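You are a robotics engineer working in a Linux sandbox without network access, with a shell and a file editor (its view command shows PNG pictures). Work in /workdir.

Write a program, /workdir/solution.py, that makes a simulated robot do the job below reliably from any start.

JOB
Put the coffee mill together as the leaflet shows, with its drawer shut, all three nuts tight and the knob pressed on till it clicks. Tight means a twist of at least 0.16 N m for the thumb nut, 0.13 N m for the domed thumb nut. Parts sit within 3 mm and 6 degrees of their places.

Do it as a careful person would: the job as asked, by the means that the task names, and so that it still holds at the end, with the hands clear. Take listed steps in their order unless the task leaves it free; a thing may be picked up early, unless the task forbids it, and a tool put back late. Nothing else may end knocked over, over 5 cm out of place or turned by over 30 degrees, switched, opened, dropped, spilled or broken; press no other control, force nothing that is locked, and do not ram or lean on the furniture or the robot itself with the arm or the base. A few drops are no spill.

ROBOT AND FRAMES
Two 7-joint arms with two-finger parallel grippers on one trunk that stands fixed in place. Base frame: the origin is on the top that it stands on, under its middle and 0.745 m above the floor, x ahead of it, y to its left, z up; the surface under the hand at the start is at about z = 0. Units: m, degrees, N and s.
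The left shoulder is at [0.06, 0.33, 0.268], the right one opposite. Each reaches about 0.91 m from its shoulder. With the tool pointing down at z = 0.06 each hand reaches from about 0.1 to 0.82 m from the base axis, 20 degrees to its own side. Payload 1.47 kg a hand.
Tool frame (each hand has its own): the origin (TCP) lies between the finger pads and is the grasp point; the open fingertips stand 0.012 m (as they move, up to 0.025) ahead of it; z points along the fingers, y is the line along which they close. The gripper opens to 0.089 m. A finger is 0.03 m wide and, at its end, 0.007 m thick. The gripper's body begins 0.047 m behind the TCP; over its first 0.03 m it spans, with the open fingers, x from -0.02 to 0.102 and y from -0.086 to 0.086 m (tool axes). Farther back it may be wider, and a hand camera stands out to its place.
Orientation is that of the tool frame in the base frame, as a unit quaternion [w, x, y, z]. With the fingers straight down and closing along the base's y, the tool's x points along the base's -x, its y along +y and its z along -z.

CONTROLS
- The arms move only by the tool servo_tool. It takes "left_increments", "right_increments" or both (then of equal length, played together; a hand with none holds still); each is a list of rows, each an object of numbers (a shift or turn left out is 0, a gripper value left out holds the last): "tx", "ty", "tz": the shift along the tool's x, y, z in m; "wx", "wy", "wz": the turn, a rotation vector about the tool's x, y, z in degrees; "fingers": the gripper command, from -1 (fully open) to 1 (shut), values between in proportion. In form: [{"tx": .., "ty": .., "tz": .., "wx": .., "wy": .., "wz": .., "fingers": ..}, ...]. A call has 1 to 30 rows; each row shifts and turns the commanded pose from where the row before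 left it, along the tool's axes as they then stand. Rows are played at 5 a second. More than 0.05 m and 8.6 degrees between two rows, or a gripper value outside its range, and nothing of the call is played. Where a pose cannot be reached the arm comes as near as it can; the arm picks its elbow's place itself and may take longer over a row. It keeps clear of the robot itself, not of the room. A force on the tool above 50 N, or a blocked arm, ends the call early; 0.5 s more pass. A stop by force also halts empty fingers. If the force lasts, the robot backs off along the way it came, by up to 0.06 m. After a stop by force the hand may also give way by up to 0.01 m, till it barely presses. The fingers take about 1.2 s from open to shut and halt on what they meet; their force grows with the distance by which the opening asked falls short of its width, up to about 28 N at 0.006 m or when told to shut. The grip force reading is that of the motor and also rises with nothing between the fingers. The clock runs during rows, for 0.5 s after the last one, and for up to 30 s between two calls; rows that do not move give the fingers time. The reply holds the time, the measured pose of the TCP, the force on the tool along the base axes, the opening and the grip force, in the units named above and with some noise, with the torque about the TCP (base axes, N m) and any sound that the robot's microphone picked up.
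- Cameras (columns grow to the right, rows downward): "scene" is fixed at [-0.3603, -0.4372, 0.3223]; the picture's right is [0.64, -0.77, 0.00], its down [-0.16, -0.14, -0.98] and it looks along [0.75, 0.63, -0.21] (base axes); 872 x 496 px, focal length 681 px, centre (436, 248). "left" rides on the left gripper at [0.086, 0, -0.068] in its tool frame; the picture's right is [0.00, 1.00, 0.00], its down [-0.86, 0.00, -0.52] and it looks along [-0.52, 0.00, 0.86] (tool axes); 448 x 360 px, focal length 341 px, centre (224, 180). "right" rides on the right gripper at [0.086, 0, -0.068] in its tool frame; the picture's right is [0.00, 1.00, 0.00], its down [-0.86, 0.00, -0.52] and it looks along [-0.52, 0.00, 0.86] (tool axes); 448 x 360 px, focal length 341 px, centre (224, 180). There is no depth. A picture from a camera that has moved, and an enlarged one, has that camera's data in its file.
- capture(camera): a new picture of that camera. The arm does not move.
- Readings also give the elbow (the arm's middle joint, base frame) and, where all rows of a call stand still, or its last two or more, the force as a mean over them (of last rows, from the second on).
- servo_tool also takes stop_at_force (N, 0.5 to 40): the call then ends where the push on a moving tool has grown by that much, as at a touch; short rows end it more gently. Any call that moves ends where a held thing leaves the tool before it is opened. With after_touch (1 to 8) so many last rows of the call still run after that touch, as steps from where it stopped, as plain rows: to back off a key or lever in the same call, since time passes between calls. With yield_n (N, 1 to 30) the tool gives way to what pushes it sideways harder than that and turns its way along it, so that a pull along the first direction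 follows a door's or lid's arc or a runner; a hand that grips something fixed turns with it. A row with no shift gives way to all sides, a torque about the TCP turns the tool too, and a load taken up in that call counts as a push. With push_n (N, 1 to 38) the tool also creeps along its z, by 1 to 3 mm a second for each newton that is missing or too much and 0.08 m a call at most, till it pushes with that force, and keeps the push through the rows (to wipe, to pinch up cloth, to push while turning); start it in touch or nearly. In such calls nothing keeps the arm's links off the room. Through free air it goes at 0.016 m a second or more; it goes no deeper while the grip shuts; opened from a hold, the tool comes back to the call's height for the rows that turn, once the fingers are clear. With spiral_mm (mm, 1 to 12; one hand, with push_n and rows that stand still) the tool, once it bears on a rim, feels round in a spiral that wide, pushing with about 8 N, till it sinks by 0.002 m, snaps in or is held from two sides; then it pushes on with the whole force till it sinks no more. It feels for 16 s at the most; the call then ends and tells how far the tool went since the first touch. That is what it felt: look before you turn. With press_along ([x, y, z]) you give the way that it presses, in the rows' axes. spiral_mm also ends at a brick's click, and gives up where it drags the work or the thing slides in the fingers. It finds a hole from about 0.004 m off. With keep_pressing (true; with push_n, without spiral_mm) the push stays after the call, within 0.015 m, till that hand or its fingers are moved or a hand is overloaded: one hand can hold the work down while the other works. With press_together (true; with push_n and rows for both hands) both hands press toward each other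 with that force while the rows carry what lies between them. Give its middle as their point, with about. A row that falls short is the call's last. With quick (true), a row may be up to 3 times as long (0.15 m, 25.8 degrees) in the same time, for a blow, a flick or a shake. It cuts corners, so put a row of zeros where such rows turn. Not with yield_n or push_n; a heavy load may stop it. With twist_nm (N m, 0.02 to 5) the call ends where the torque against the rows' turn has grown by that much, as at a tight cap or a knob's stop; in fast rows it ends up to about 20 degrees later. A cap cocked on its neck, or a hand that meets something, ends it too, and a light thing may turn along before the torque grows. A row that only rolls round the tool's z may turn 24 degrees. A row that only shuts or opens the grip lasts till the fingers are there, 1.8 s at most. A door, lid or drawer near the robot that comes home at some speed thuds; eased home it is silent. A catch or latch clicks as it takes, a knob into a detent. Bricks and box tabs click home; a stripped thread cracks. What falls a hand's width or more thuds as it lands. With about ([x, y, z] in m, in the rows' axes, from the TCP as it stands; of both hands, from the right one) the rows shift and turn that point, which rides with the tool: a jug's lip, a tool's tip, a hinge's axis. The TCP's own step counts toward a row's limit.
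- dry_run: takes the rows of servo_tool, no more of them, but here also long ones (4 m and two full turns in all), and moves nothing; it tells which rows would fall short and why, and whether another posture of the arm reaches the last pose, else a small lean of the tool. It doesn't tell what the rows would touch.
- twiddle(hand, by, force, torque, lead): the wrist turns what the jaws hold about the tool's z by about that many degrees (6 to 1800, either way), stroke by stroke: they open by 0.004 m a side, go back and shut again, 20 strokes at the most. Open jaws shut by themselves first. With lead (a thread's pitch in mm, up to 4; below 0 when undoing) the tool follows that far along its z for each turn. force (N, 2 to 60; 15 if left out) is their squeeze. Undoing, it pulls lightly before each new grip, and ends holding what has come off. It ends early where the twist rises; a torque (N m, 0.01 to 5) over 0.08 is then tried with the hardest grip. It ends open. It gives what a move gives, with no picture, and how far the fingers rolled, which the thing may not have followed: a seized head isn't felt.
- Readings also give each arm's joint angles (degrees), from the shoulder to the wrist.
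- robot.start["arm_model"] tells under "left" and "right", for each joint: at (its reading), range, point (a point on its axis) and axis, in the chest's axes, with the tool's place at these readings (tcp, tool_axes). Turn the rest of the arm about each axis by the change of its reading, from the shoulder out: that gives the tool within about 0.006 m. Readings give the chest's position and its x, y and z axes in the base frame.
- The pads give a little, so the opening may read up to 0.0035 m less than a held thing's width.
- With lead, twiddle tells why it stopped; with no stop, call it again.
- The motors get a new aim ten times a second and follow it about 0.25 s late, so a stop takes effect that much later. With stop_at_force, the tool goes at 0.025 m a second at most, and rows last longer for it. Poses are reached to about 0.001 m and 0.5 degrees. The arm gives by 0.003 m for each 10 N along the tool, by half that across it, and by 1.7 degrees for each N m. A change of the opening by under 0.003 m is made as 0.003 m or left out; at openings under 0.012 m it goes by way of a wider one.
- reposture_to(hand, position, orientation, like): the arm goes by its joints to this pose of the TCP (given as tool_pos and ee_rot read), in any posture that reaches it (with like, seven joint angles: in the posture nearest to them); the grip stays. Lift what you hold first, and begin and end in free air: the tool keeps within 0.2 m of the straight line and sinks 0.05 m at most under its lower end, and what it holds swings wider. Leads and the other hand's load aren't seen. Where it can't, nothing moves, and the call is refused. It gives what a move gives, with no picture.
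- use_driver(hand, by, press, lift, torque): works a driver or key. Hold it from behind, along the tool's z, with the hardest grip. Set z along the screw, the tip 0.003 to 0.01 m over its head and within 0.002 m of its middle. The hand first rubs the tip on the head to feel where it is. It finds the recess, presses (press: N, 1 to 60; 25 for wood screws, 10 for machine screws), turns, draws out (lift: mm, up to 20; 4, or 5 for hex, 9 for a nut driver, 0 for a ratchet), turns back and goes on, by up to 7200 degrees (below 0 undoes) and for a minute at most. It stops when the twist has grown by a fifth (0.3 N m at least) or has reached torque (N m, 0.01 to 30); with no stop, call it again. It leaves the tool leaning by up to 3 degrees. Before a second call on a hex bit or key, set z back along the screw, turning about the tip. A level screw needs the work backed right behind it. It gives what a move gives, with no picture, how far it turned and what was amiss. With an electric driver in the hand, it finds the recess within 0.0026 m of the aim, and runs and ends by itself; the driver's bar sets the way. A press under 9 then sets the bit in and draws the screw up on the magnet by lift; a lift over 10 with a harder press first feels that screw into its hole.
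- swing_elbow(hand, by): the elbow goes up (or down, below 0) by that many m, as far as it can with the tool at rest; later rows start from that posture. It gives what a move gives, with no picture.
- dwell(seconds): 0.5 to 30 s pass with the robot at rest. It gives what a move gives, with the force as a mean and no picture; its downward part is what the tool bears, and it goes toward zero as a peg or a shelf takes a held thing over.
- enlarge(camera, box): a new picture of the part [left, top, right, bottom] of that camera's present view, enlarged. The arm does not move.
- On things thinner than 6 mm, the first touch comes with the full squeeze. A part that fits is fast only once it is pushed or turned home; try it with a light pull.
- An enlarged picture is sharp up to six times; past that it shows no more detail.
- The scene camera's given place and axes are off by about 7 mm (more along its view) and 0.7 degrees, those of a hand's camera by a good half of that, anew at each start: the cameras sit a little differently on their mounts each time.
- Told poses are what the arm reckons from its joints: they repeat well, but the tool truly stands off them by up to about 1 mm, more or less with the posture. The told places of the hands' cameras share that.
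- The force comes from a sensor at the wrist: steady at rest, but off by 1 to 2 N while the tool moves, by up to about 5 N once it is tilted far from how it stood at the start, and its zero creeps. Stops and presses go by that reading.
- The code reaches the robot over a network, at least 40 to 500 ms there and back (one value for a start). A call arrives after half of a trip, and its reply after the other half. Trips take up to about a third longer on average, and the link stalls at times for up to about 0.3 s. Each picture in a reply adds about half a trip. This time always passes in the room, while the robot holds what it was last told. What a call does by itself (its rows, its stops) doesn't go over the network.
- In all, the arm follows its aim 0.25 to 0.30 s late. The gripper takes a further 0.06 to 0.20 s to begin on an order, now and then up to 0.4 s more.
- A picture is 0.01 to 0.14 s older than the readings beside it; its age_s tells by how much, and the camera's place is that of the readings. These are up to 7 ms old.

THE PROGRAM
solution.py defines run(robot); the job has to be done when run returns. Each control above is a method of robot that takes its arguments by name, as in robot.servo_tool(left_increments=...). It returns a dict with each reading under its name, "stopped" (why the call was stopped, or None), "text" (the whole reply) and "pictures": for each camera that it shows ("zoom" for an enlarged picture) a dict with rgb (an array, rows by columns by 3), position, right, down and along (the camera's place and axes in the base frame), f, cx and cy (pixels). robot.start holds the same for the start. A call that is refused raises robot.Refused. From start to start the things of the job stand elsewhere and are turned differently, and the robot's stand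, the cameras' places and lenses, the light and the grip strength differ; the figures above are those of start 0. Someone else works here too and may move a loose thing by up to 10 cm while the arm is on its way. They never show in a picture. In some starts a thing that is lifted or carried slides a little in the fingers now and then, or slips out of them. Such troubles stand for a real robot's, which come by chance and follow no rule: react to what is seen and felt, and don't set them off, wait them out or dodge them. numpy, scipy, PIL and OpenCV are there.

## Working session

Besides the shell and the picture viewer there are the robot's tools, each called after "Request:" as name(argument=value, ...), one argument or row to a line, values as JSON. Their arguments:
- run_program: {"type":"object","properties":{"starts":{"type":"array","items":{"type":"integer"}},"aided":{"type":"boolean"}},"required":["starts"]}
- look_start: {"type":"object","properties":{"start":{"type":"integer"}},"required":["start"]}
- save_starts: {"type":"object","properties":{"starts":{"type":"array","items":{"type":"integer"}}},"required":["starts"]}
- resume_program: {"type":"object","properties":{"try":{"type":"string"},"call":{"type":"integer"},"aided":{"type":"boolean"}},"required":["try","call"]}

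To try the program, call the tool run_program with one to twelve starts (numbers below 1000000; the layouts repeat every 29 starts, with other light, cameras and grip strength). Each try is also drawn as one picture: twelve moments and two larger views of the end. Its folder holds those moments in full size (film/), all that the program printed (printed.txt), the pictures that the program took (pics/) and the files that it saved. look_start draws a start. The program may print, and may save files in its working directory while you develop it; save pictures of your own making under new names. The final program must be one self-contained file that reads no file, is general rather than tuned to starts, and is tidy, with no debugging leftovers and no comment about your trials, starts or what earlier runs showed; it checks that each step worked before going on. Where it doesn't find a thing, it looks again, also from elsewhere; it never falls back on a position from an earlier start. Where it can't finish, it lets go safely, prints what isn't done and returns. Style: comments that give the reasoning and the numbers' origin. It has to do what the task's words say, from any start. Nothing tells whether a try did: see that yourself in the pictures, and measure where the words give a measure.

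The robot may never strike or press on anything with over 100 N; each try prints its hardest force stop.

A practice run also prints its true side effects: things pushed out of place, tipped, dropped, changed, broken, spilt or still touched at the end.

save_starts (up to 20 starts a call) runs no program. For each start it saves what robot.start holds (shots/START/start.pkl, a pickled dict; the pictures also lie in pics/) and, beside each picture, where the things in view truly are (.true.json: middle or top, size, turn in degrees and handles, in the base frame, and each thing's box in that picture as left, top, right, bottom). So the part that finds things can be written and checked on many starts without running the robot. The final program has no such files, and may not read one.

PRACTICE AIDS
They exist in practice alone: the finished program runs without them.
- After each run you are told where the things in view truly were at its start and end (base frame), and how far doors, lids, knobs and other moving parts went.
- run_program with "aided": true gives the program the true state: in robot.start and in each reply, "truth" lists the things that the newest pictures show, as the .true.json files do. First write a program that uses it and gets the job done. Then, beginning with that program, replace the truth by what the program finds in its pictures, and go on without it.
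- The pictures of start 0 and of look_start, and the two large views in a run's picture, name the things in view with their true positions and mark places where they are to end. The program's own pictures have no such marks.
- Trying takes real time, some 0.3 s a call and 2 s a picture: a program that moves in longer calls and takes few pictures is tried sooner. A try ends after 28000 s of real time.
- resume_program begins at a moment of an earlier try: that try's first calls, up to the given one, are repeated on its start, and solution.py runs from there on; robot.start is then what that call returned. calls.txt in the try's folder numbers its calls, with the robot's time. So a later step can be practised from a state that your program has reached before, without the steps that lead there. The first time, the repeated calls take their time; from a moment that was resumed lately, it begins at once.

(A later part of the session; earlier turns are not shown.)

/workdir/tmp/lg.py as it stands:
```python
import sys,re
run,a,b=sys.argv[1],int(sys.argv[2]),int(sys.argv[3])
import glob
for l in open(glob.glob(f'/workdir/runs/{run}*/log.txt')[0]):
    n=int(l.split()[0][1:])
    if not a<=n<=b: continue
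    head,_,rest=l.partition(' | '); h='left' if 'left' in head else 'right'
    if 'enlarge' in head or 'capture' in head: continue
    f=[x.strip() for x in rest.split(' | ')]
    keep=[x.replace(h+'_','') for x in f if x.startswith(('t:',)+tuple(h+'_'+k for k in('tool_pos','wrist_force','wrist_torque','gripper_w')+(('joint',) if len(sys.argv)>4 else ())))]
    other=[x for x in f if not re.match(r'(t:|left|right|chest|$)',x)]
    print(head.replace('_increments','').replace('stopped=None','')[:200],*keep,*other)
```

Request:
run_program(
  starts=[7,3,0,1],
  aided=true,
)

```text
start 7: the program ran to its end; ended at 2050 s after 1255 calls; force stops 0; side effects: mill wheel is still touched; picture: runs/025_start7/film.png
truly, at the start (base frame, m): mill case middle [0.34, 0.09, 0.071], turned -90.0 degrees; grounds drawer middle [0.248, 0.364, 0.03], turned 59.0 degrees; burr spindle middle [0.493, 0.181, 0.056], turned 179.0 degrees; burr ring middle [0.366, 0.261, 0.024], turned -124.0 degrees; copper hopper middle [0.425, 0.365, 0.031], turned -90.0 degrees; bridge bar middle [0.38, -0.13, 0.022], turned -90.0 degrees; half lid middle [0.451, -0.068, 0.024], turned -90.0 degrees; half lid middle [0.533, -0.121, 0.014], turned 39.0 degrees; notched wheel middle [0.308, -0.045, 0.016], turned -90.0 degrees; mill crank middle [0.335, -0.127, 0.022], turned 78.0 degrees; thumb nut middle [0.399, -0.015, 0.017], turned -62.0 degrees; thumb nut middle [0.201, -0.135, 0.007], turned -46.0 degrees; crank knob middle [0.248, -0.275, 0.014], turned -143.0 degrees; domed thumb nut middle [0.498, -0.201, 0.01], turned 137.0 degrees; crank board middle [0.35, -0.13, 0.009], turned -90.0 degrees; mill leaflet middle [0.633, 0.223, 0.133], turned -90.0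 degrees
truly, at the end (base frame, m): mill case middle [0.34, 0.09, 0.071], turned -90.0 degrees; grounds drawer middle [0.318, 0.09, 0.032], turned -90.0 degrees; burr spindle middle [0.348, 0.09, 0.109], turned -106.0 degrees; copper hopper middle [0.349, 0.09, 0.101], turned 4.0 degrees; bridge bar middle [0.349, 0.09, 0.126], turned -90.0 degrees; half lid middle [0.378, 0.091, 0.129], turned -90.0 degrees; half lid middle [0.32, 0.091, 0.129], turned 90.0 degrees; notched wheel middle [0.309, -0.045, 0.036], turned -90.0 degrees; mill crank middle [0.328, 0.301, 0.022], turned 75.0 degrees; thumb nut middle [0.348, 0.145, 0.138], turned -65.0 degrees; thumb nut middle [0.348, 0.035, 0.137], turned -35.0 degrees; crank knob middle [0.248, -0.275, 0.014], turned -143.0 degrees; domed thumb nut middle [0.498, -0.201, 0.01], turned 137.0 degrees; crank board middle [0.35, -0.13, 0.009], turned -90.0 degrees; yellow t-shirt middle [0.443, -0.378, 0.032], its own corners (two of the hem, then the upper outer ends) [[0.364, -0.383, 0.001], [0.436, -0.375, 0.001], [0.492, -0.477, 0.001], [0.388, -0.302, 0.001]], the middle of its top edge [0.527, -0.401, 0.005], 20% lying open; hopper board middle [0.35, 0.31, 0.013], turned -90.0 degrees
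lid 2.1 tilt 0 
#1104 in hand 0.73 [-0.5 -0.1 -0.2] [ 1.1 -3.5 -1.2] [v107]
#1118 case 0.9 [ 0.  0. -0.] -0.15 [v108]
#1118 base 0.78 [ 0.1  0.1 -0.1] [v109]
#1119 in hand 0.7 [ 0.1 -0.2  0. ] [-0.3 -0.3 -0.1] [v110]
#1125 in hand 0.64 [-0.6 -0.2 -0.1] [ 0.  -0.4  0.8] [v111]
#1130 fed True [-0.2  1.1  7.2] 
#1132 in hand 0.64 [ 0.2 -0.2  0.2] [-0.   3.8 -0.2] [v112]
#1137 felt round [0. 0. 0.] [-0.3  0.5  0.5] [ 0.9 -0.2  0.8] 
#1149 case 0.86 [ 0.1  0.  -0. ] 0.14 [v113]
#1149 inspect half lid 0.83 [0.4 0.8 0.5] 0.7 [('case', [340, 90, 71], -90.0), ('lid', [378, 91, 129], -90.0), ('lid', [320, 91, 129], 90.0)] [v114]
=== saved s8 at call 1150  t=1863.5 cpu=91
real 2704 MB 402
#1150 making room crank [318.  262.8  10. ] 
#1150 plan crank left 1.4 tilt 0 grip [29.   0.  28.8] 14 
#1163 before pick 0.68 [-1.  -0.6  0.2] 0.0 [v115]
#1169 gripped False 12.0 11.6 [ 0.5 -0.2 -0.3] 
#1170 in hand 0.67 [-0.2 -0.   0.4] [ 0.2 -0.3 -0. ] [v116]
#1176 in hand 0.73 [-0.3 -0.1 -0. ] [ 0.2  0.1 -0. ] [v117]
#1182 in hand 0.72 [-0.2 -0.2  0.2] [ 0.1 -0.1  0.1] [v118]
#1187 fed True [0.2 0.8 0.5] 
Trying again, as no way was found to handle the notched wheel.
#1201 candidate notched wheel [308. -44.] (0, 180) 0.87 
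Trying again, as no way was found to handle the notched wheel.
#1211 candidate notched wheel [308. -44.] (0, 180) 0.82 
Trying again, as no way was found to handle the notched wheel.
#1221 candidate notched wheel [308. -44.] (0, 180) 0.83 
Trying again, as no way was found to handle the notched wheel.
#1231 candidate notched wheel [308. -44.] (0, 180) 0.83 
#1231 to seat notched wheel 2.7 tilt 0 
#1231 plan notched wheel left 2.7 tilt 0 grip [-0.   0.  26.8] 14 
#1245 before pick 0.85 [-0.4 -0.3  0.3] 0.0 [v119]
#1253 gripped False 34.0 33.2 [ 0.7  0.2 -0.3] 
#1254 in hand 0.91 [-0.3 -0.   0.5] [0.5 0.2 0. ] [v120]
Trying again, as the left hand has no free way.
#1255 to seat notched wheel 0.0 tilt 0 
Trying again, as the left hand has no free way.
#1255 setting down [ 148. -148.    0.] 0.0 
Trying again, as the left hand has no free way.
#1255 setting down [ 148. -148.    0.] 0.0 
Trying again, as the left hand has no free way.
#1255 setting down [ 148. -148.    0.] 0.0 
Trying again, as the left hand has no free way.
#1255 setting down [ 148. -148.    0.] 0.0 
Trying again, as the left hand has no free way.
#1255 setting down [ 148. -148.    0.] 0.0 
Trying again, as the left hand has no free way.
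Not fitted: notched wheel, crank, domed nut, knob.
real 2935

start 3: the program ran to its end; ended at 1461 s after 868 calls; force stops 0; side effects: mill wheel is still touched; picture: runs/025_start3/film.png
truly, at the start (base frame, m): mill case middle [0.34, 0.09, 0.071], turned -90.0 degrees; grounds drawer middle [0.215, 0.396, 0.03], turned 154.0 degrees; burr spindle middle [0.492, 0.205, 0.056], turned -104.0 degrees; burr ring middle [0.263, 0.268, 0.024], turned 77.0 degrees; copper hopper middle [0.425, 0.365, 0.031], turned -90.0 degrees; bridge bar middle [0.38, -0.13, 0.022], turned -90.0 degrees; half lid middle [0.45, -0.068, 0.024], turned -90.0 degrees; half lid middle [0.498, -0.235, 0.02], turned -27.0 degrees; notched wheel middle [0.308, -0.045, 0.016], turned -90.0 degrees; mill crank middle [0.525, -0.116, 0.012], turned -112.0 degrees; thumb nut middle [0.245, -0.04, 0.017], turned -90.0 degrees; thumb nut middle [0.225, -0.102, 0.017], turned -124.0 degrees; crank knob middle [0.279, -0.176, 0.024], turned 95.0 degrees; domed thumb nut middle [0.337, -0.102, 0.02], turned -34.0 degrees; hopper board middle [0.35, 0.31, 0.013], turned -90.0 degrees; crank board middle [0.35, -0.13, 0.009], turned -90.0 degrees
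truly, at the end (base frame, m): mill case middle [0.34, 0.09, 0.071], turned -90.0 degrees; grounds drawer middle [0.318, 0.09, 0.032], turned -90.0 degrees; burr spindle middle [0.348, 0.09, 0.109], turned -140.0 degrees; copper hopper middle [0.349, 0.091, 0.101], turned -20.0 degrees; bridge bar middle [0.349, 0.09, 0.126], turned -90.0 degrees; half lid middle [0.378, 0.091, 0.129], turned -90.0 degrees; half lid middle [0.32, 0.092, 0.129], turned 89.0 degrees; notched wheel middle [0.308, -0.045, 0.036], turned -90.0 degrees; mill crank middle [0.525, -0.116, 0.012], turned -112.0 degrees; thumb nut middle [0.348, 0.035, 0.137], turned -77.0 degrees; thumb nut middle [0.348, 0.145, 0.138], turned 157.0 degrees; crank knob middle [0.281, -0.176, 0.024], turned 11.0 degrees; crank board middle [0.35, -0.13, 0.009], turned -90.0 degrees; yellow t-shirt middle [0.443, -0.379, 0.032], its own corners (two of the hem, then the upper outer ends) [[0.364, -0.383, 0.001], [0.436, -0.375, 0.001], [0.492, -0.477, 0.001], [0.388, -0.302, 0.001]], the middle of its top edge [0.527, -0.401, 0.005], 20% lying open; hopper board middle [0.35, 0.31, 0.013], turned -90.0 degrees; mill leaflet middle [0.63, 0.21, 0.133], turned -90.0 degrees

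#767 felt round [0.  1.3 0. ] [-0.3  1.9  5.9] [ 0.2  0.  -0.3] 
#770 felt round [-0.  -1.3  0. ] [ 0.4 -0.6 -1. ] [ 0.4 -0.3 -0.1] 
#782 case 0.72 [0.  0.  0.2] 0.01 [v80]
#782 inspect half lid 0.8 [-0.   0.1  0.4] 0.7 [('case', [340, 90, 71], -90.0), ('lid', [378, 91, 129], -90.0), ('lid', [498, -235, 20], -27.0)] [v81]
=== saved s7 at call 783  t=1356.2 cpu=84
real 1953 MB 415
#783 to seat half lid 1.0 tilt 0 
#783 plan half lid right 1.0 tilt 15 grip [33.  -0.  38.9] 14 
#794 before pick 0.85 [0.3 0.3 0.5] 14.7 [v82]
#802 gripped False 14.0 13.8 [ 0.8 -0.1 -0.3] 
#803 in hand 0.67 [-0.  -0.1  0.4] [0.7 1.2 1.1] [v83]
#809 in hand 0.66 [ 0.9  0.1 -0.8] [ 0.2  0.2 -2. ] [v84]
#821 case 0.76 [-0.2 -0.5 -0.7] -0.07 [v85]
#821 base 0.82 [ 0.1 -0.6  0. ] [v86]
#822 in hand 0.73 [ 0.6  0.2 -0.6] [-1.4 -1.7 -2.6] [v87]
#828 in hand 0.75 [ 0.4  0.  -0.4] [ 0.3 -0.5 -0.4] [v88]
#830 fed True [0.3 0.6 1.6] 
#844 case 0.78 [-0.2 -0.   0.5] -0.01 [v89]
#844 inspect half lid 0.74 [0.9 1.3 0. ] 1.1 [('case', [340, 90, 71], -90.0), ('lid', [378, 91, 129], -90.0), ('lid', [320, 92, 129], 89.0)] [v90]
=== saved s8 at call 845  t=1424.6 cpu=88
real 2041 MB 415
#845 to seat notched wheel 2.4 tilt 0 
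#845 plan notched wheel left 2.4 tilt 0 grip [-0.   0.  26.8] 14 
#858 before pick 0.85 [ 0.2 -0.8  0.6] 0.0 [v91]
#866 gripped False 33.5 33.2 [0.1 0.3 0. ] 
#867 in hand 0.92 [ 0.1 -0.8 -0. ] [-0.2  0.   0.1] [v92]
Trying again, as the left hand has no free way.
#868 to seat notched wheel 0.1 tilt 0 
Trying again, as the left hand has no free way.
#868 setting down [332. 280.  10.] 0.0 
Trying again, as the left hand has no free way.
#868 setting down [332. 280.  10.] 0.0 
Trying again, as the left hand has no free way.
#868 setting down [332. 280.  10.] 0.0 
Trying again, as the left hand has no free way.
#868 setting down [332. 280.  10.] 0.0 
Trying again, as the left hand has no free way.
#868 setting down [332. 280.  10.] 0.0 
Trying again, as the left hand has no free way.
#868 setting down [332. 280.  10.] 0.0 
Trying again, as the left hand has no free way.
#868 setting down [332. 280.  10.] 0.0 
Trying again, as the left hand has no free way.
#868 setting down [332. 280.  10.] 0.0 
Trying again, as the left hand has no free way.
#868 setting down [332. 280.  10.] 0.0 
Trying again, as the left hand has no free way.
#868 setting down [ 148. -148.    0.] 0.0 
Trying again, as the left hand has no free way.
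Not fitted: notched wheel, crank, domed nut, knob.
real 2089

start 0: the program ran to its end; ended at 718 s after 475 calls; force stops 0; side effects: none; picture: runs/025_start0/film.png
truly, at the start (base frame, m): mill case middle [0.367, 0.184, 0.071], turned -86.0 degrees; grounds drawer middle [0.23, 0.475, 0.03], turned -90.0 degrees; burr spindle middle [0.438, 0.304, 0.015], turned 90.0 degrees; burr ring middle [0.242, 0.396, 0.024], turned -96.0 degrees; copper hopper middle [0.414, 0.484, 0.031], turned -173.0 degrees; bridge bar middle [0.33, -0.03, 0.022], turned -90.0 degrees; half lid middle [0.431, 0.031, 0.024], turned 70.0 degrees; half lid middle [0.181, 0.013, 0.024], turned 5.0 degrees; notched wheel middle [0.28, 0.065, 0.016], turned 70.0 degrees; mill crank middle [0.26, -0.15, 0.018], turned 91.0 degrees; thumb nut middle [0.2, 0.077, 0.017], turned 135.0 degrees; thumb nut middle [0.273, -0.006, 0.017], turned -167.0 degrees; crank knob middle [0.203, -0.165, 0.015], turned -54.0 degrees; domed thumb nut middle [0.146, -0.049, 0.01], turned -166.0 degrees; crank board middle [0.3, -0.03, 0.009], turned -90.0 degrees; yellow t-shirt middle [0.393, -0.279, 0.032], its own corners (two of the hem, then the upper outer ends) [[0.314, -0.283, 0.001], [0.386, -0.275, 0.001], [0.442, -0.377, 0.001], [0.338, -0.202, 0.001]], the middle of its top edge [0.477, -0.301, 0.005], 20% lying open
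truly, at the end (base frame, m): mill case middle [0.367, 0.184, 0.071], turned -86.0 degrees; grounds drawer middle [0.346, 0.182, 0.032], turned -86.0 degrees; burr spindle middle [0.543, -0.049, 0.01], turned -89.0 degrees; burr ring middle [0.242, 0.396, 0.024], turned -96.0 degrees; copper hopper middle [0.414, 0.484, 0.031], turned -173.0 degrees; bridge bar middle [0.33, -0.03, 0.022], turned -90.0 degrees; half lid middle [0.431, 0.031, 0.024], turned 70.0 degrees; half lid middle [0.181, 0.013, 0.024], turned 5.0 degrees; notched wheel middle [0.28, 0.065, 0.016], turned 70.0 degrees; mill crank middle [0.26, -0.15, 0.018], turned 91.0 degrees; thumb nut middle [0.2, 0.077, 0.017], turned 135.0 degrees; thumb nut middle [0.273, -0.006, 0.017], turned -167.0 degrees; crank knob middle [0.203, -0.165, 0.015], turned -54.0 degrees; domed thumb nut middle [0.146, -0.049, 0.01], turned -166.0 degrees; hopper board middle [0.3, 0.41, 0.013], turned -90.0 degrees; yellow t-shirt middle [0.393, -0.279, 0.032], its own corners (two of the hem, then the upper outer ends) [[0.314, -0.283, 0.001], [0.386, -0.275, 0.001], [0.442, -0.377, 0.001], [0.338, -0.202, 0.001]], the middle of its top edge [0.477, -0.301, 0.005], 20% lying open
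truly, parts that move: door lever turns from 0 (shut) to 40 (open) degrees: -0 at the start, -0 to -0 on the way, -0 at the end
 90.9 [v20]
Trying again, as the spindle isn't where it was.
#404 candidate spindle [524. -64.] (0, 180) 0.64 
#404 setting down [544. -52.   0.] 0.0 
#404 plan spindle right 6.8 tilt 20 grip [20.6  0.  62.5] 14 
Trying again, as the right arm didn't get there (None).
#409 setting down [544. -52.   0.] 0.0 
#409 plan spindle right 8.8 tilt 20 grip [20.6  0.  62.5] 14 
Trying again, as the right arm didn't get there (None).
#415 setting down [544. -52.   0.] 0.0 
#415 plan spindle left 9.4 tilt 20 grip [20.6  0.  62.5] 14 
Trying again, as the right arm didn't get there (stopped in row 3 (right hand): the arm was blocked; the commanded pose is now the measured one).
#417 setting down [544. -52.   0.] 0.0 
#417 plan spindle right 10.8 tilt 20 grip [20.6  0.  62.5] 14 
Trying again, as the right arm didn't get there (None).
#423 setting down [544. -52.   0.] 0.0 
#423 plan spindle left 11.4 tilt 20 grip [20.6  0.  62.5] 14 
Trying again, as the right arm didn't get there (stopped in row 3 (right hand): the arm was blocked (hand on something outside); the commanded pose is now the measured one).
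#425 setting down [544. -52.   0.] 0.0 
#425 plan spindle right 12.8 tilt 20 grip [20.6  0.  62.5] 14 
Trying again, as the right arm didn't get there (None).
#431 setting down [544. -52.   0.] 0.0 
#431 plan spindle left 13.4 tilt 20 grip [20.6  0.  62.5] 14 
Trying again, as the right arm didn't get there (stopped in row 3 (right hand): the arm was blocked; the commanded pose is now the measured one).
#433 setting down [544. -52.   0.] 0.0 
#433 plan spindle right 14.8 tilt 20 grip [20.6  0.  62.5] 14 
Trying again, as the right arm didn't get there (None).
#439 setting down [544. -52.   0.] 0.0 
#439 plan spindle left 15.4 tilt 20 grip [20.6  0.  62.5] 14 
Trying again, as the right arm didn't get there (stopped in row 3 (right hand): the arm was blocked (hand on something outside); the commanded pose is now the measured one).
#441 setting down [495.5 -80.   15.5] 90.0 
#441 plan spindle left 0.9 tilt 10 grip [-19.1   0.   51.9] 14 
#454 before pick 0.66 [-2.8  0.4 -1.5] 97.7 [v21]
#459 gripped False 10.0 9.8 [-0.5  0.1 -0.1] 
#460 in hand 0.61 [0.  0.2 0.5] [ 0.   0.5 -0.2] [v22]
#464 in hand 0.58 [ 0.   0.1 -0.1] [-0.  -0.1  0. ] [v23]
#466 in hand 0.65 [-0.3  0.2 -0.5] [ 0.1 -0.4 -0.1] [v24]
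#471 fed True [ 0.  -0.9  0.5] 
Not fitted: spindle, burr ring, hopper, bridge bar, thumb nut, thumb nut, half lid, half lid, notched wheel, crank, domed nut, knob.
real 804

start 1: the program ran to its end; ended at 7034 s after 3444 calls; force stops 15, the hardest at 131 N; side effects: none; picture: runs/025_start1/film.png
truly, at the start (base frame, m): mill case middle [0.29, 0.04, 0.071], turned -90.0 degrees; grounds drawer middle [0.235, 0.334, 0.03], turned 11.0 degrees; burr spindle middle [0.377, 0.16, 0.066], turned 42.0 degrees; burr ring middle [0.275, 0.222, 0.024], turned 46.0 degrees; copper hopper middle [0.389, 0.339, 0.031], turned -79.0 degrees; bridge bar middle [0.33, -0.18, 0.022], turned -90.0 degrees; half lid middle [0.401, -0.118, 0.024], turned -90.0 degrees; half lid middle [0.446, -0.222, 0.021], turned 141.0 degrees; notched wheel middle [0.283, -0.07, 0.016], turned 73.0 degrees; mill crank middle [0.258, -0.213, 0.022], turned -90.0 degrees; thumb nut middle [0.195, -0.09, 0.017], turned -90.0 degrees; thumb nut middle [0.157, -0.168, 0.011], turned 57.0 degrees; crank knob middle [0.183, -0.249, 0.024], turned 178.0 degrees; domed thumb nut middle [0.297, -0.299, 0.02], turned -25.0 degrees; crank board middle [0.3, -0.18, 0.009], turned -90.0 degrees; yellow t-shirt middle [0.393, -0.428, 0.032], its own corners (two of the hem, then the upper outer ends) [[0.314, -0.433, 0.001], [0.386, -0.425, 0.001], [0.442, -0.527, 0.001], [0.338, -0.352, 0.001]], the middle of its top edge [0.477, -0.451, 0.005], 20% lying open
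truly, at the end (base frame, m): mill case middle [0.29, 0.04, 0.071], turned -90.0 degrees; grounds drawer middle [0.268, 0.041, 0.032], turned -90.0 degrees; burr spindle middle [0.298, 0.04, 0.109], turned 25.0 degrees; burr ring middle [0.299, 0.04, 0.08], turned 29.0 degrees; copper hopper middle [0.299, 0.04, 0.101], turned 97.0 degrees; bridge bar middle [0.299, 0.04, 0.126], turned -90.0 degrees; half lid middle [0.401, -0.118, 0.024], turned -90.0 degrees; half lid middle [0.268, 0.04, 0.136], turned 90.0 degrees; notched wheel middle [0.283, -0.07, 0.016], turned 73.0 degrees; mill crank middle [0.258, -0.213, 0.022], turned -90.0 degrees; thumb nut middle [0.298, -0.015, 0.137], turned 49.0 degrees; thumb nut middle [0.298, 0.095, 0.138], turned 35.0 degrees; crank knob middle [0.183, -0.247, 0.024], turned 104.0 degrees; domed thumb nut middle [0.297, -0.299, 0.02], turned -25.0 degrees; yellow t-shirt middle [0.393, -0.428, 0.032], its own corners (two of the hem, then the upper outer ends) [[0.314, -0.433, 0.001], [0.386, -0.425, 0.001], [0.442, -0.527, 0.001], [0.338, -0.352, 0.001]], the middle of its top edge [0.477, -0.451, 0.005], 20% lying open; red-checked towel middle [0.42, 0.486, 0.026], its own corners [[0.405, 0.466, 0.001], [0.522, 0.449, 0.007], [0.396, 0.443, 0.049], [0.288, 0.454, 0.009]], 16% lying open
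didate half lid [208. 264.] (0, 40) 0.17 
#2985 candidate half lid [ 220. -236.] (50, 180) 0.0 
#2991 candidate half lid [188. 236.] (50, 180) 0.22 
#2996 candidate half lid [232. 176.] (50, 180) 0.14 
#3038 candidate half lid [ 400. -188.] (0, 40) 0.15 
#3043 candidate half lid [344. -72.] (0, 40) 0.08 
#3048 candidate half lid [344. -92.] (0, 40) 0.14 
#3055 candidate half lid [ 184. -144.] (0, 40) 0.07 
#3063 candidate half lid [192. 236.] (0, 40) 0.14 
#3071 candidate half lid [ 400. -188.] (50, 180) 0.13 
#3076 candidate half lid [344. -72.] (50, 180) 0.08 
#3081 candidate half lid [344. -92.] (50, 180) 0.14 
#3133 candidate half lid [ 160. -536.] (0, 40) 0.0 
#3140 candidate half lid [ 356. -112.] (0, 40) 0.09 
#3147 candidate half lid [ 180. -192.] (0, 40) 0.22 
#3153 candidate half lid [196. 328.] (0, 40) 0.09 
#3164 candidate half lid [ 608. -324.] (0, 40) 0.03 
#3173 candidate half lid [ 160. -536.] (50, 180) 0.01 
#3180 candidate half lid [ 356. -112.] (50, 180) 0.17 
#3187 candidate half lid [ 180. -192.] (50, 180) 0.15 
Trying again, as the half lid is nowhere to be seen.
#3199 candidate half lid [180. 236.] (0, 40) 0.09 
#3206 candidate half lid [288. 336.] (0, 40) 0.12 
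#3213 candidate half lid [160. 156.] (0, 40) 0.19 
#3221 candidate half lid [ 212. -112.] (0, 40) 0.2 
#3230 candidate half lid [276. 156.] (0, 40) 0.41 
#3236 candidate half lid [180. 236.] (50, 180) 0.06 
#3240 candidate half lid [288. 336.] (50, 180) 0.12 
#3247 candidate half lid [160. 156.] (50, 180) 0.09 
#3289 candidate half lid [ 400. -188.] (0, 40) 0.16 
#3296 candidate half lid [ 184. -144.] (0, 40) 0.05 
#3303 candidate half lid [344. -92.] (0, 40) 0.23 
#3308 candidate half lid [344. -72.] (0, 40) 0.1 
#3315 candidate half lid [ 224. -248.] (0, 40) 0.0 
#3322 candidate half lid [ 400. -188.] (50, 180) 0.14 
#3329 candidate half lid [ 184. -144.] (50, 180) 0.04 
#3336 candidate half lid [344. -92.] (50, 180) 0.12 
#3388 candidate half lid [ 164. -536.] (0, 40) 0.0 
#3395 candidate half lid [ 356. -112.] (0, 40) 0.11 
#3402 candidate half lid [ 180. -192.] (0, 40) 0.22 
#3408 candidate half lid [200. 332.] (0, 40) 0.09 
#3419 candidate half lid [ 608. -324.] (0, 40) 0.03 
#3428 candidate half lid [ 164. -536.] (50, 180) 0.01 
#3435 candidate half lid [ 356. -112.] (50, 180) 0.23 
#3442 candidate half lid [ 180. -192.] (50, 180) 0.03 
Trying again, as the half lid is nowhere to be seen.
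Not fitted: half lid, half lid, notched wheel, crank, domed nut, knob.
real 9633
```

```bash
cd /workdir; cut -c1-200 runs/025_start1/printed.txt | grep -v "candidate\|in hand\|^#[0-9]* case\|^real\|^#[0-9]* base" | head -130; grep -n "force on\|blocked" runs/025_start1/log.txt | grep -v "as much as was asked" | cut -c1-260 | head -30
```

```text
#43 refused [[ -23.8  -37.9   -0.6  133.3   -0.3   84.5 -134.2]
 [  80.9    1.     0.   110.9    0.2   68.   -69.2]] 
#44 refused [[ -23.8  -37.9   -0.6  133.3   -0.3   84.5 -134.2]
 [  80.9    1.     0.   110.9    0.2   68.   -69.2]] 
#45 refused [[ -23.8  -37.9   -0.6  133.3   -0.3   84.5 -134.2]
 [  80.9    0.8    0.   109.9    0.2   69.2  -69.2]] 
#46 refused [[ -23.8  -37.9   -0.6  133.3   -0.3   84.5 -134.2]
 [  80.9    0.1    0.   103.3    0.2   76.4  -69.1]] 
#61 mount right [-0.2  1.8  3.7] [0.1 0.  0.1] [298.2  39.5   0. ] 0.7 
#70 mount left [ 1.3 -3.4  6.3] [-0.3  0.1  0. ] [297.3  40.    0. ] 0.71 
drawer ([234.0, 334.0, 29.0], 0); spindle ([376.0, 161.0, 65.0], 0); burr ring ([274.0, 222.0, 24.0], 0); hopper ([389.0, 338.0, 31.0], 0); bridge bar ([331.0, -181.0, 21.0], 1); thumb nut ([196.0, -9
=== saved found at call 156  t=210.8 cpu=37
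#156 to seat drawer 2.1 tilt 15 
#156 plan drawer right 2.1 tilt 15 grip [26.6  0.  36.6] 14 
#168 before pick 0.68 [1.2 1.  1. ] 0.0 [v1]
#173 gripped False 56.0 56 [-0.1 -0.5  0.5] 
#195 plinth [ 0.2  0.7 -1.1] [ 0.1 -0.4  1.3] 
#200 slid [-14.8   0.3  -0.4] [0.2 0.9 0.1] 
Trying again, as the drawer doesn't go in.
#201 to seat drawer 3.6 tilt 15 
#216 plinth [-0.2 -0.1 -1.5] [-0.3 -0.5  1. ] 
#221 slid [-0.3  0.6 -0.1] [-1.2 -0.7 -0.1] 
#230 pushed right [-2.6  0.5 -0.7] [-6.   1.  -0.2] 
#243 inspect drawer 0.73 [-0.2  0.7 -0.6] 0.2 [('case', [290, 40, 71], -90.0), ('drawer', [269, 40, 32], -90.0)] [v12]
=== saved s0 at call 244  t=322.4 cpu=40
#244 to seat spindle 0.0 tilt 0 
#244 plan spindle left 0.0 tilt 0 grip [-0.   0.  81.8] 14 
#255 before pick 0.74 [-0.1 -1.4  2.5] 0.0 [v13]
#263 gripped False 10.0 9.8 [ 0.   0.  -0.1] 
#294 fed True [ 0.3 -0.1  1.8] 
#304 inspect spindle 0.71 [-0.3 -0.3  0.8] 0.0 [('case', [290, 40, 71], -90.0), ('spindle', [298, 40, 109], 25.0)] [v21]
=== saved s1 at call 305  t=384.9 cpu=41
#305 to seat burr ring 3.4 tilt 30 
#305 plan burr ring right 3.4 tilt 30 grip [-0.4  0.  42.7] 14 
#308 refused [[ -25.5  -37.7    0.6  133.1    0.3   84.6 -134.9]
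 [  80.3   17.8   -0.3  103.7  -35.3   55.9  -84.2]] 
#309 refused [[ -25.5  -37.7    0.6  133.1    0.3   84.6 -134.9]
 [  80.6   16.1   -0.2  101.3  -33.8   59.5  -86.7]] 
#310 refused [[ -25.5  -37.7    0.6  133.1    0.3   84.6 -134.9]
 [  80.9   14.6   -0.2   97.9  -32.4   63.9  -89.4]] 
Trying again, as the right hand has no free way.
#312 to seat burr ring 3.4 tilt 30 
#312 plan burr ring left 3.4 tilt 30 grip [-0.4  0.  42.7] 14 
#324 before pick 0.9 [ 0.2 -0.6 -0.1] 0.0 [v22]
#331 gripped False 45.6 46 [ 0.  -0.1  0.3] 
#362 fed True [-0.3  0.4 10.3] 
#369 felt round [0.  1.3 0. ] [ 0.4  1.  -0.8] [-0.4  0.2  0.4] 
#383 inspect burr ring 0.77 [ 0.9 -0.1 -0.6] 0.0 [('case', [290, 40, 71], -90.0), ('ring', [299, 40, 80], 29.0)] [v31]
=== saved s2 at call 384  t=485.5 cpu=54
#384 to seat hopper 1.0 tilt 0 
#384 plan hopper left 1.0 tilt 0 grip [ 0.  43.4 57.6] 14 
#396 before pick 0.83 [ 0.4  0.5 -0.2] 0.0 [v32]
#400 gripped False 5.6 5.2 [-0.4  0.4  0.2] 
Trying again, as the hopper slipped out of the fingers.
#415 to seat hopper 1.0 tilt 0 
#415 plan hopper left 1.0 tilt 0 grip [ 0.  43.4 57.6] 14 
#424 before pick 0.82 [ 0.6  0.3 -1. ] 0.0 [v34]
#431 gripped False 5.6 5.2 [-0.7  0.2  0.1] 
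#458 fed True [ 0.5 -0.2 -0.2] 
#470 inspect hopper 0.86 [ 0.7  0.  -0.3] 0.0 [('case', [290, 40, 71], -90.0), ('hopper', [298, 40, 101], 98.0)] [v42]
=== saved s3 at call 471  t=590.2 cpu=62
#471 to seat bridge bar 0.3 tilt 0 
#471 plan bridge bar right 0.3 tilt 1 grip [ 0.   0.  22.3] 14 
#484 before pick 0.84 [0.3 0.9 1.3] 2.1 [v43]
#488 gripped False 22.0 22 [-0.5  0.8 -0.1] 
#516 fed True [-0.1  0.9 20.6] 
#520 felt round [0.  1.3 0. ] [ 0.5  1.5 20.5] [-0.6  0.   0. ] 
#523 felt round [-0.  -1.3  0. ] [ 0.1 -0.9  0. ] [-0.1  0.4 -1.6] 
#537 inspect bridge bar 0.74 [ 0.7 -0.7 -0.6] 1.9 [('case', [290, 40, 71], -90.0), ('bar', [298, 40, 126], -90.0)] [v52]
=== saved s4 at call 538  t=662.2 cpu=63
#538 to seat thumb nut 1.2 tilt 0 
#538 plan thumb nut right 1.2 tilt 1 grip [-0.   0.  28.9] 14 
#550 before pick 0.83 [0.9 0.4 1. ] 0.0 [v53]
#558 gripped False 24.0 23.2 [-0.2  0.4  0.4] 
#585 fed True [0.5 0.6 5. ] 
#592 felt round [0.  1.3 0. ] [-0.2  1.1  3.9] [-0.7  0.2 -0.4] 
#598 felt round [-0.  -1.3  0. ] [ 0.5 -1.6  5.8] [-0.2  1.4  0.1] 
#604 felt round [1.3 0.  0. ] [ 1.9 -0.3  5.4] [-0.5  0.6  0.3] 
#610 felt round [-1.3  0.   0. ] [-1.1  0.4 -0.1] [-0.4  1.1  0.5] 
#622 before turning 0.88 [1.5 1.3 5. ] 0.0 [v61]
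#625 twiddle None [ 0.2  1.  -2.3] -5 35.6 [-1.  -0.1  0.1] ['fingers rolled: 720.0', 'strokes: 6'] [('case', [290, 40, 71], -90.0), ('nut', [298, -15, 141], 168.0), ('nut', [157, -168, 11], 57.0), ('
#627 twiddle None [-0.3  1.6 -4.5] -5 35.2 [-0.4 -0.2  0.2] ['fingers rolled: 720.0', 'strokes: 6'] [('case', [290, 40, 71], -90.0), ('nut', [298, -15, 139], 167.0), ('nut', [157, -168, 11], 57.0), ('
#632 twiddle None [-0.3  1.  -6.4] -4 35.2 [-0.9 -0.2  0.2] ['fingers rolled: 720.0', 'strokes: 6'] [('case', [290, 40, 71], -90.0), ('nut', [298, -15, 137], 166.0), ('nut', [157, -168, 11], 57.0), ('
#634 twiddle the twist at the wrist rose to the torque asked for [ 0.1  0.3 -7. ] -61 35.2 [-0.7 -0.2  0.5] ['fingers rolled: 117.0', 'strokes: 4'] [('case', [290, 40, 71], -90.0), ('nut', [298, -15, 
#645 inspect thumb nut 0.83 [-0.2 -0.6 -0.5] 0.0 [('case', [290, 40, 71], -90.0), ('nut', [298, -15, 137], 49.0), ('nut', [157, -168, 11], 57.0), ('nut', [297, -299, 20], -25.0)] [v63]
=== saved s5 at call 646  t=982.5 cpu=79
#646 to seat thumb nut 2.6 tilt 45 
#646 plan thumb nut left 2.6 tilt 8 grip [ 7.   0.  30.1] 14 
Trying again, as the left hand has no free way.
#646 to seat thumb nut 2.6 tilt 45 
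#646 plan thumb nut left 2.6 tilt 8 grip [-7.   0.  30.1] 14 
Trying again, as the left hand has no free way.
#646 setting down [ 220. -128.   10.] 0.0 
#646 plan thumb nut right 5.0 tilt 53 grip [-10.    0.   28.9] 14 
#658 before pick 0.84 [ 0.3 -0.4 -0. ] 52.9 [v64]
#666 gripped False 23.2 23.2 [ 0.1 -1.2  2.1] 
#684 fed True [ 0.1 -0.5 -0.8] 
#686 to seat thumb nut 1.4 tilt 0 
#686 plan thumb nut left 1.4 tilt 0 grip [-0.   0.  28.9] 14 
#699 before pick 0.86 [-0.2  0.   1.2] 0.0 [v68]
#707 gripped False 23.6 23.2 [-1.  -0.7  0.6] 
#736 fed True [ 0.3 -0.1  0.1] 
#747 before turning 0.8 [-0.2 -1.4  6. ] 0.0 [v75]
#754 twiddle None [-0.3  1.1 -3.1] -180 36.8 [-1.1 -1.   0.2] ['fingers rolled: 720.0', 'strokes: 5'] [('case', [290, 40, 71], -90.0), ('nut', [298, -15, 137], 49.0), ('nut', [298, 95, 141], -160.0), 
#759 twiddle None [-0.2  0.8 -2.7] -60 36.4 [-0.9 -1.   0.1] ['fingers rolled: 720.0', 'strokes: 6'] [('case', [290, 40, 71], -90.0), ('nut', [298, -15, 137], 49.0), ('nut', [298, 95, 139], -151.0), (
#764 twiddle the twist at the wrist rose to the torque asked for [-0.7  0.9 -4.6] -117 35.6 [-0.6 -0.8  0.4] ['fingers rolled: 475.0', 'strokes: 7'] [('case', [290, 40, 71], -90.0), ('nut', [298, -15,
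#775 inspect thumb nut 0.8 [-0.6 -0.4  0.7] 0.0 [('case', [290, 40, 71], -90.0), ('nut', [298, -15, 137], 50.0), ('nut', [298, 95, 138], 34.0), ('nut', [297, -299, 20], -25.0)] [v77]
#784 before turning 0.84 [-1.7  0.4  0.8] 0.0 [v78]
#791 twiddle the twist at the wrist rose to the torque asked for [-0.1  1.7 -2.5] -6 35.2 [-0.7 -0.6  0.4] ['fingers rolled: 181.0', 'strokes: 4'] [('case', [290, 40, 71], -90.0), ('nut', [298, -15, 1
#802 inspect thumb nut 0.85 [ 0.3 -0.6 -0.2] 0.0 [('case', [290, 40, 71], -90.0), ('nut', [298, -15, 137], 49.0), ('nut', [298, 95, 138], 34.0), ('nut', [297, -299, 20], -25.0)] [v80]
#812 inspect thumb nut 0.77 [ 0.1 -0.5  0.9] 0.0 [('case', [290, 40, 71], -90.0), ('nut', [298, -15, 137], 49.0), ('nut', [298, 95, 138], 34.0), ('nut', [297, -299, 20], -25.0)] [v82]
=== saved s6 at call 813  t=1391.6 cpu=116
#813 to seat half lid 0.8 tilt 0 
#813 plan half lid right 0.8 tilt 11 grip [33.   0.  38.9] 14 
#825 before pick 0.63 [ 0.2 -0.1  0. ] 12.5 [v83]
#833 gripped False 14.0 13.8 [-0.2  0.9 -0.3] 
#864 fed True [-0.6  0.2  6.1] 
#872 felt round [0. 0. 0.] [-1.3 -0.1 15.4] [-1.  -1.5  2. ] 
#878 felt round [-0.  -1.3  0. ] [ 0.1 -0.8 15.6] [-0.3 -1.3  2. ] 
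#884 felt round [1.3 0.  0. ] [ 1.   0.2 15.6] [-0.5 -1.1  0.7] 
#890 felt round [-1.3  0.   0. ] [-0.2  0.2 14.7] [0.6 0.2 2.3] 
Trying again, as the right arm didn't get there (stopped in row 2 (right hand): the force on the tool passed its limit at 63 N (the readings are from after the stop); the commanded pose is now the mea
#897 to seat half lid 0.0 tilt 5 
#923 fed True [0.2 0.2 6.3] 
#931 felt round [0. 0. 0.] [-0.7  0.8 -4.6] [-0.3 -1.2  1.1] 
#943 inspect half lid 0.42 [ 0.1  0.7 -5.6] 1.3 [('case', [290, 40, 71], -90.0), ('lid', [401, -118, 24], -90.0), ('lid', [268, 40, 136], 90.0)] [v102]
#949 inspect half lid 0.34 [-1.4  1.3 -4. ] 1.8 [('case', [290, 40, 71], -90.0), ('lid', [401, -118, 24], -90.0), ('lid', [268, 40, 136], 90.0)] [v104]
Trying again, as the half lid doesn't sit right.
Trying again, as the half lid is nowhere to be seen.
Trying again, as the half lid is nowhere to be seen.
896:#896 servo_tool {'right_increments': '3 rows'} stopped=stopped in row 2 (right hand): the force on the tool passed its limit at 63 N (the readings are from after the stop); the commanded pose is now the measured one | t: 1490.1 | left_tool_pos: [0.3198, 0.
1171:#1171 reposture_to {'hand': 'right', 'position': [0.6452690386620649, -0.30250560124187614, 0.16091213145508412], 'like': [2.6395111186776625, 25.419508788847956, 0.0011866320389479373, 94.35091471005386, 0.13187437191373289, 59.99129224371184, -27.381067
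1411:#1411 reposture_to {'hand': 'right', 'position': [0.6452341357445518, -0.3064442284553402, 0.16091215228514538], 'like': [2.2542031091074377, 25.380353240604045, 0.0012066648030665185, 94.41002921525512, 0.13402679483252752, 59.97234358461681, -27.8613567
1665:#1665 reposture_to {'hand': 'right', 'position': [0.6452690386620649, -0.30250560124187614, 0.16091213145508412], 'like': [2.6395111186776625, 25.419508788847956, 0.0011866320389479373, 94.35091471005386, 0.13187437191373289, 59.99129224371184, -27.381067
2155:#2155 reposture_to {'hand': 'right', 'position': [0.6453505076999623, -0.30261507898765566, 0.19999362242767915], 'like': [2.6269354591147147, 23.46512965396162, 0.0008195469115123605, 90.69515871539514, 0.12489729294697491, 65.60313256002202, -27.2097757
2399:#2399 reposture_to {'hand': 'right', 'position': [0.6357666282501095, -0.291102037238258, 0.19999612299905056], 'like': [3.7884468687330184, 21.708812178302537, 0.0012852919777335834, 93.26279970080171, 0.19803206091168904, 64.84227380570805, -46.12409229
2404:#2404 reposture_to {'hand': 'right', 'position': [0.6503073606785954, -0.3317453528304873, 0.16091168235118566], 'like': [-0.16249063795663754, 26.256763177241723, -0.0005610701490210966, 93.08353763495445, -0.05050318009256341, 60.3964904463365, 10.21959
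2657:#2657 servo_tool {'right_increments': '4 rows'} stopped=stopped in row 3 (right hand): the force on the tool passed its limit at 63 N (the readings are from after the stop); the commanded pose is now the measured one | t: 5335.6 | left_tool_pos: [0.3199, 
2662:#2662 reposture_to {'hand': 'right', 'position': [0.6503286588605606, -0.33562707507369705, 0.16091167761876754], 'like': [-0.5399784854332917, 26.265539678335294, -0.0005359455385846928, 93.07024653546563, -0.04785879741811872, 60.400589829168325, 9.6812
2907:#2907 reposture_to {'hand': 'right', 'position': [0.6454855963035036, -0.30285318642607706, 0.19999357996907968], 'like': [2.603563473319037, 23.48979228226117, 0.0008093616358021745, 90.65884189664968, 0.1234377249174522, 65.61408567855494, -26.868129413
2909:#2909 reposture_to {'hand': 'right', 'position': [0.6359858131766984, -0.29130152085266514, 0.16091297506174282], 'like': [3.770338112641457, 23.79609423509463, 0.0018599319456625509, 96.78568507660773, 0.20697642371356803, 59.2289082797302, -45.756080282
2911:#2911 reposture_to {'hand': 'right', 'position': [0.6504289398415514, -0.31695638857395186, 0.16091165469459026], 'like': [1.2438385460967647, 26.307986869304884, 0.00031607730042939653, 93.0057422630073, 0.04082477130539544, 60.42159647970109, -8.1981004
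2915:#2915 reposture_to {'hand': 'right', 'position': [0.6503073606785954, -0.3317453528304873, 0.16091168235118566], 'like': [-0.16249063795663754, 26.256763177241723, -0.0005610701490210966, 93.08353763495445, -0.05050318009256341, 60.3964904463365, 10.21959
3160:#3160 reposture_to {'hand': 'right', 'position': [0.6451737287150706, -0.30234075339196564, 0.16091214028629283], 'like': [2.6557223212712886, 25.402914328200513, 0.0011965870101184313, 94.3759547740576, 0.13293958861424843, 59.98334211282595, -27.6188960
3415:#3415 reposture_to {'hand': 'right', 'position': [0.6452690386620649, -0.30250560124187614, 0.16091213145508412], 'like': [2.6395111186776625, 25.419508788847956, 0.0011866320389479373, 94.35091471005386, 0.13187437191373289, 59.99129224371184, -27.381067
```

```bash
cd /workdir && sed -n '1171p;2657p' runs/025_start1/log.txt | sed 's/.*stopped=//' | cut -c1-900; python3 tmp/lg.py 025_start1 862 897 | cut -c1-230; grep -n "#8[5-9][0-9] in hand\|#9[0-4][0-9] in hand" runs/025_start1/printed.txt
```

```text
stopped (right hand): the force on the tool passed its limit at 62 N (the readings are from after the stop); the commanded pose is now the measured one | t: 1947.2 | left_tool_pos: [0.32, 0.4499, 0.3304] | left_ee_rot: [0.0, -0.574, 0.819, -0.002] | left_wrist_force: [-0.6, -0.2, 0.2] | left_wrist_torque: [0.03, -0.09, 0.0] | left_gripper_width: 0.0352 | left_gripper_force: 0.1 | left_joint angles: [-23.7, -37.8, -0.8, 133.2, -0.3, 84.6, -134.3] | left_elbow: [-0.0671, 0.275, 0.532] | right_tool_pos: [0.6227, -0.2831, 0.1557] | right_ee_rot: [0.013, 0.916, 0.399, 0.035] | right_wrist_force: [-1.5, -1.0, -1.2] | right_wrist_torque: [0.12, -0.18, -0.01] | right_gripper_width: 0.028 | right_gripper_force: 0.0 | right_joint angles: [2.4, 18.9, 2.7, 105.9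, -1.3, 50.9, -41.4] | right_elbow: [0.205, -0.3221, 0.528] | chest position: [0.0, 0.0001, 0.2681] | chest axes: [[1.0, 0.0001, 0.0], [-0.0
stopped in row 3 (right hand): the force on the tool passed its limit at 63 N (the readings are from after the stop); the commanded pose is now the measured one | t: 5335.6 | left_tool_pos: [0.3199, 0.4497, 0.3298] | left_ee_rot: [0.001, -0.574, 0.819, 0.002] | left_wrist_force: [-0.1, -1.4, -0.9] | left_wrist_torque: [0.25, 0.03, -0.01] | left_gripper_width: 0.0352 | left_gripper_force: 0.2 | left_joint angles: [-23.4, -37.9, -0.8, 133.3, -0.7, 84.6, -134.0] | left_elbow: [-0.067, 0.276, 0.5321] | right_tool_pos: [0.6342, -0.2956, 0.1844] | right_ee_rot: [0.02, 0.885, 0.461, 0.061] | right_wrist_force: [-3.8, -1.1, -1.5] | right_wrist_torque: [0.12, -0.47, 0.07] | right_gripper_width: 0.028 | right_gripper_force: 0.1 | right_joint angles: [2.2, 17.1, 1.1, 104.5, 0.5, 51.2, -52.0] | right_elbow: [0.196, -0.324, 0.533] | right joints allow a turn about the tool's z of: [260.0, -130.0] | c
#862 servo_tool {'right': '3 rows'}  t: 1448.3 tool_pos: [0.2672, 0.0397, 0.1731] wrist_force: [-0.6, 0.2, 0.1] wrist_torque: [-0.06, -0.1, 0.01] gripper_width: 0.014
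#863 servo_tool {'right': '3 rows'}  t: 1449.5 tool_pos: [0.2661, 0.0398, 0.173] wrist_force: [-0.5, 0.2, 0.1] wrist_torque: [-0.06, -0.09, 0.01] gripper_width: 0.014
#864 servo_tool {'right': '8 rows', 'stop_at_force': 4.0} stopped=stopped in row 7 (right hand): the force on the tool changed by as much as was asked; the commanded pose now lies on the row's line, a t: 1451.6 tool_pos: [0.2663, 
#865 servo_tool {'right': '3 rows'}  t: 1452.8 tool_pos: [0.2669, 0.0397, 0.1634] wrist_force: [-0.2, 0.1, 0.0] wrist_torque: [-0.05, -0.05, 0.0] gripper_width: 0.014
#868 servo_tool {'right': '6 rows'}  t: 1455.2 tool_pos: [0.2549, 0.04, 0.1636] wrist_force: [-0.2, -1.2, 0.9] wrist_torque: [0.14, 0.03, 0.08] gripper_width: 0.014
#869 servo_tool {'right': '3 rows'}  t: 1456.5 tool_pos: [0.2549, 0.0399, 0.1632] wrist_force: [-0.3, -1.2, 1.0] wrist_torque: [0.14, 0.03, 0.08] gripper_width: 0.014
#870 servo_tool {'right': '3 rows'}  t: 1457.7 tool_pos: [0.2549, 0.0399, 0.1631] wrist_force: [-0.3, -1.0, 1.1] wrist_torque: [0.11, 0.06, 0.07] gripper_width: 0.014
#871 servo_tool {'right': '3 rows'}  t: 1459.0 tool_pos: [0.2548, 0.0399, 0.1631] wrist_force: [-0.2, -1.0, 1.3] wrist_torque: [0.11, 0.07, 0.07] gripper_width: 0.014
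#872 servo_tool {'right': '14 rows', 'stop_at_force': 4.0} stopped=stopped in row 7 (right hand): the force on the tool changed by as much as was asked; the commanded pose now lies on the row's line,  t: 1461.0 tool_pos: [0.2534, 
#873 servo_tool {'right': '3 rows'}  t: 1462.2 tool_pos: [0.2546, 0.0397, 0.1575] wrist_force: [-0.4, -0.9, 1.2] wrist_torque: [0.08, 0.02, 0.07] gripper_width: 0.014
#874 servo_tool {'right': '3 rows'}  t: 1463.5 tool_pos: [0.2543, 0.0382, 0.1576] wrist_force: [-0.5, -0.7, 1.2] wrist_torque: [0.07, 0.02, 0.06] gripper_width: 0.014
#875 servo_tool {'right': '3 rows'}  t: 1464.7 tool_pos: [0.2543, 0.0382, 0.1577] wrist_force: [-0.2, -0.8, 1.2] wrist_torque: [0.08, 0.06, 0.06] gripper_width: 0.014
#876 servo_tool {'right': '3 rows'}  t: 1466.0 tool_pos: [0.2553, 0.0391, 0.1576] wrist_force: [-0.4, -1.0, 1.1] wrist_torque: [0.1, 0.04, 0.07] gripper_width: 0.014
#877 servo_tool {'right': '3 rows'}  t: 1467.2 tool_pos: [0.255, 0.0385, 0.1572] wrist_force: [-0.5, -0.8, 1.1] wrist_torque: [0.08, 0.01, 0.05] gripper_width: 0.014
#878 servo_tool {'right': '11 rows', 'stop_at_force': 4.0} stopped=stopped in row 4 (right hand): the force on the tool changed by as much as was asked; the commanded pose now lies on the row's line,  t: 1468.7 tool_pos: [0.2548, 
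#879 servo_tool {'right': '3 rows'}  t: 1470.0 tool_pos: [0.2546, 0.0385, 0.1578] wrist_force: [-0.4, -1.2, 1.0] wrist_torque: [0.13, 0.02, 0.07] gripper_width: 0.014
#880 servo_tool {'right': '3 rows'}  t: 1471.2 tool_pos: [0.2561, 0.0398, 0.1577] wrist_force: [-0.5, -0.9, 1.2] wrist_torque: [0.09, 0.02, 0.06] gripper_width: 0.014
#881 servo_tool {'right': '3 rows'}  t: 1472.5 tool_pos: [0.2563, 0.0404, 0.1584] wrist_force: [-0.5, -1.1, 1.3] wrist_torque: [0.11, 0.02, 0.07] gripper_width: 0.014
#882 servo_tool {'right': '3 rows'}  t: 1473.7 tool_pos: [0.2562, 0.0395, 0.1574] wrist_force: [-0.5, -1.1, 1.1] wrist_torque: [0.12, 0.01, 0.08] gripper_width: 0.014
#883 servo_tool {'right': '3 rows'}  t: 1475.0 tool_pos: [0.256, 0.0395, 0.1583] wrist_force: [-0.3, -1.1, 1.2] wrist_torque: [0.11, 0.05, 0.08] gripper_width: 0.014
#884 servo_tool {'right': '12 rows', 'stop_at_force': 4.0} stopped=stopped in row 4 (right hand): the force on the tool changed by as much as was asked; the commanded pose now lies on the row's line,  t: 1476.4 tool_pos: [0.2557, 
#885 servo_tool {'right': '3 rows'}  t: 1477.7 tool_pos: [0.2557, 0.0398, 0.1579] wrist_force: [-0.4, -0.9, 0.8] wrist_torque: [0.09, 0.02, 0.07] gripper_width: 0.014
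#886 servo_tool {'right': '3 rows'}  t: 1479.0 tool_pos: [0.2534, 0.0401, 0.1586] wrist_force: [-0.3, -0.7, 0.7] wrist_torque: [0.06, 0.01, 0.05] gripper_width: 0.014
#887 servo_tool {'right': '3 rows'}  t: 1480.2 tool_pos: [0.2538, 0.0398, 0.1575] wrist_force: [-0.5, -1.1, 1.0] wrist_torque: [0.13, 0.01, 0.07] gripper_width: 0.014
#888 servo_tool {'right': '3 rows'}  t: 1481.5 tool_pos: [0.2529, 0.0403, 0.1584] wrist_force: [-0.5, -0.9, 1.0] wrist_torque: [0.09, 0.0, 0.07] gripper_width: 0.014
#889 servo_tool {'right': '3 rows'}  t: 1482.7 tool_pos: [0.254, 0.0392, 0.157] wrist_force: [-0.4, -0.9, 1.2] wrist_torque: [0.09, 0.04, 0.07] gripper_width: 0.014
#890 servo_tool {'right': '11 rows', 'stop_at_force': 4.0} stopped=stopped in row 4 (right hand): the force on the tool changed by as much as was asked; the commanded pose now lies on the row's line,  t: 1484.2 tool_pos: [0.2545, 
#891 servo_tool {'right': '3 rows'}  t: 1485.5 tool_pos: [0.2535, 0.0397, 0.1569] wrist_force: [-0.7, -0.9, 1.1] wrist_torque: [0.09, 0.0, 0.06] gripper_width: 0.014
#894 servo_tool {'right': '6 rows'}  t: 1487.9 tool_pos: [0.2686, 0.0415, 0.1673] wrist_force: [-8.1, -4.6, 18.7] wrist_torque: [-0.35, -0.2, -0.03] gripper_width: 0.014
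#895 servo_tool {'right': '3 rows'}  t: 1489.1 tool_pos: [0.2684, 0.0416, 0.1671] wrist_force: [-15.0, -9.1, 37.1] wrist_torque: [-0.45, -0.31, -0.01] gripper_width: 0.014
#896 servo_tool {'right': '3 rows'} stopped=stopped in row 2 (right hand): the force on the tool passed its limit at 63 N (the readings are from after the stop); the commanded pose is now the measured t: 1490.1 tool_pos: [0.2689, 
#897 servo_tool {'right': '5 rows'}  t: 1491.7 tool_pos: [0.2687, 0.0416, 0.1675] wrist_force: [-0.3, 0.2, 1.3] wrist_torque: [-0.14, -0.15, 0.01] gripper_width: 0.014 stops so far: 1, the hardest at 63 N
204:#853 in hand 0.64 [ 0.6 -0.   0.7] [-0.7  1.7 -0.1] [v88]
205:#859 in hand 0.6 [ 0.6 -0.   0.3] [-0.1 -0.5  0. ] [v89]
207:#866 in hand 0.47 [ 0.4 -0.   0.3] [-0.4  0.9  1. ] [v90]
208:#867 in hand 0.61 [ 5.6  0.1 -8.8] [  0.2 -26.3  -0.3] [v91]
213:#892 in hand 0.48 [-0.   0.1 -0. ] [ 0.2 -0.4 -0.9] [v92]
214:#893 in hand 0.72 [-6.   0.  10.1] [-0.5 30.8 -0.2] [v93]
217:#900 in hand 0.65 [ 0.  -0.  -0.2] [ 0.1  4.6 -0.1] [v94]
220:#915 in hand 0.65 [-0.2 -0.  -0.1] [ 0.1 -1.4  0. ] [v97]
221:#918 in hand 0.65 [-0.2 -0.  -0. ] [ 0.  -2.5 -0.3] [v98]
223:#925 in hand 0.55 [-0. -0. -0.] [ 0.4 -1.3 -0.7] [v99]
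224:#926 in hand 0.6 [-5.6  0.   9.1] [  0.2 -35.    0.2] [v100]
```

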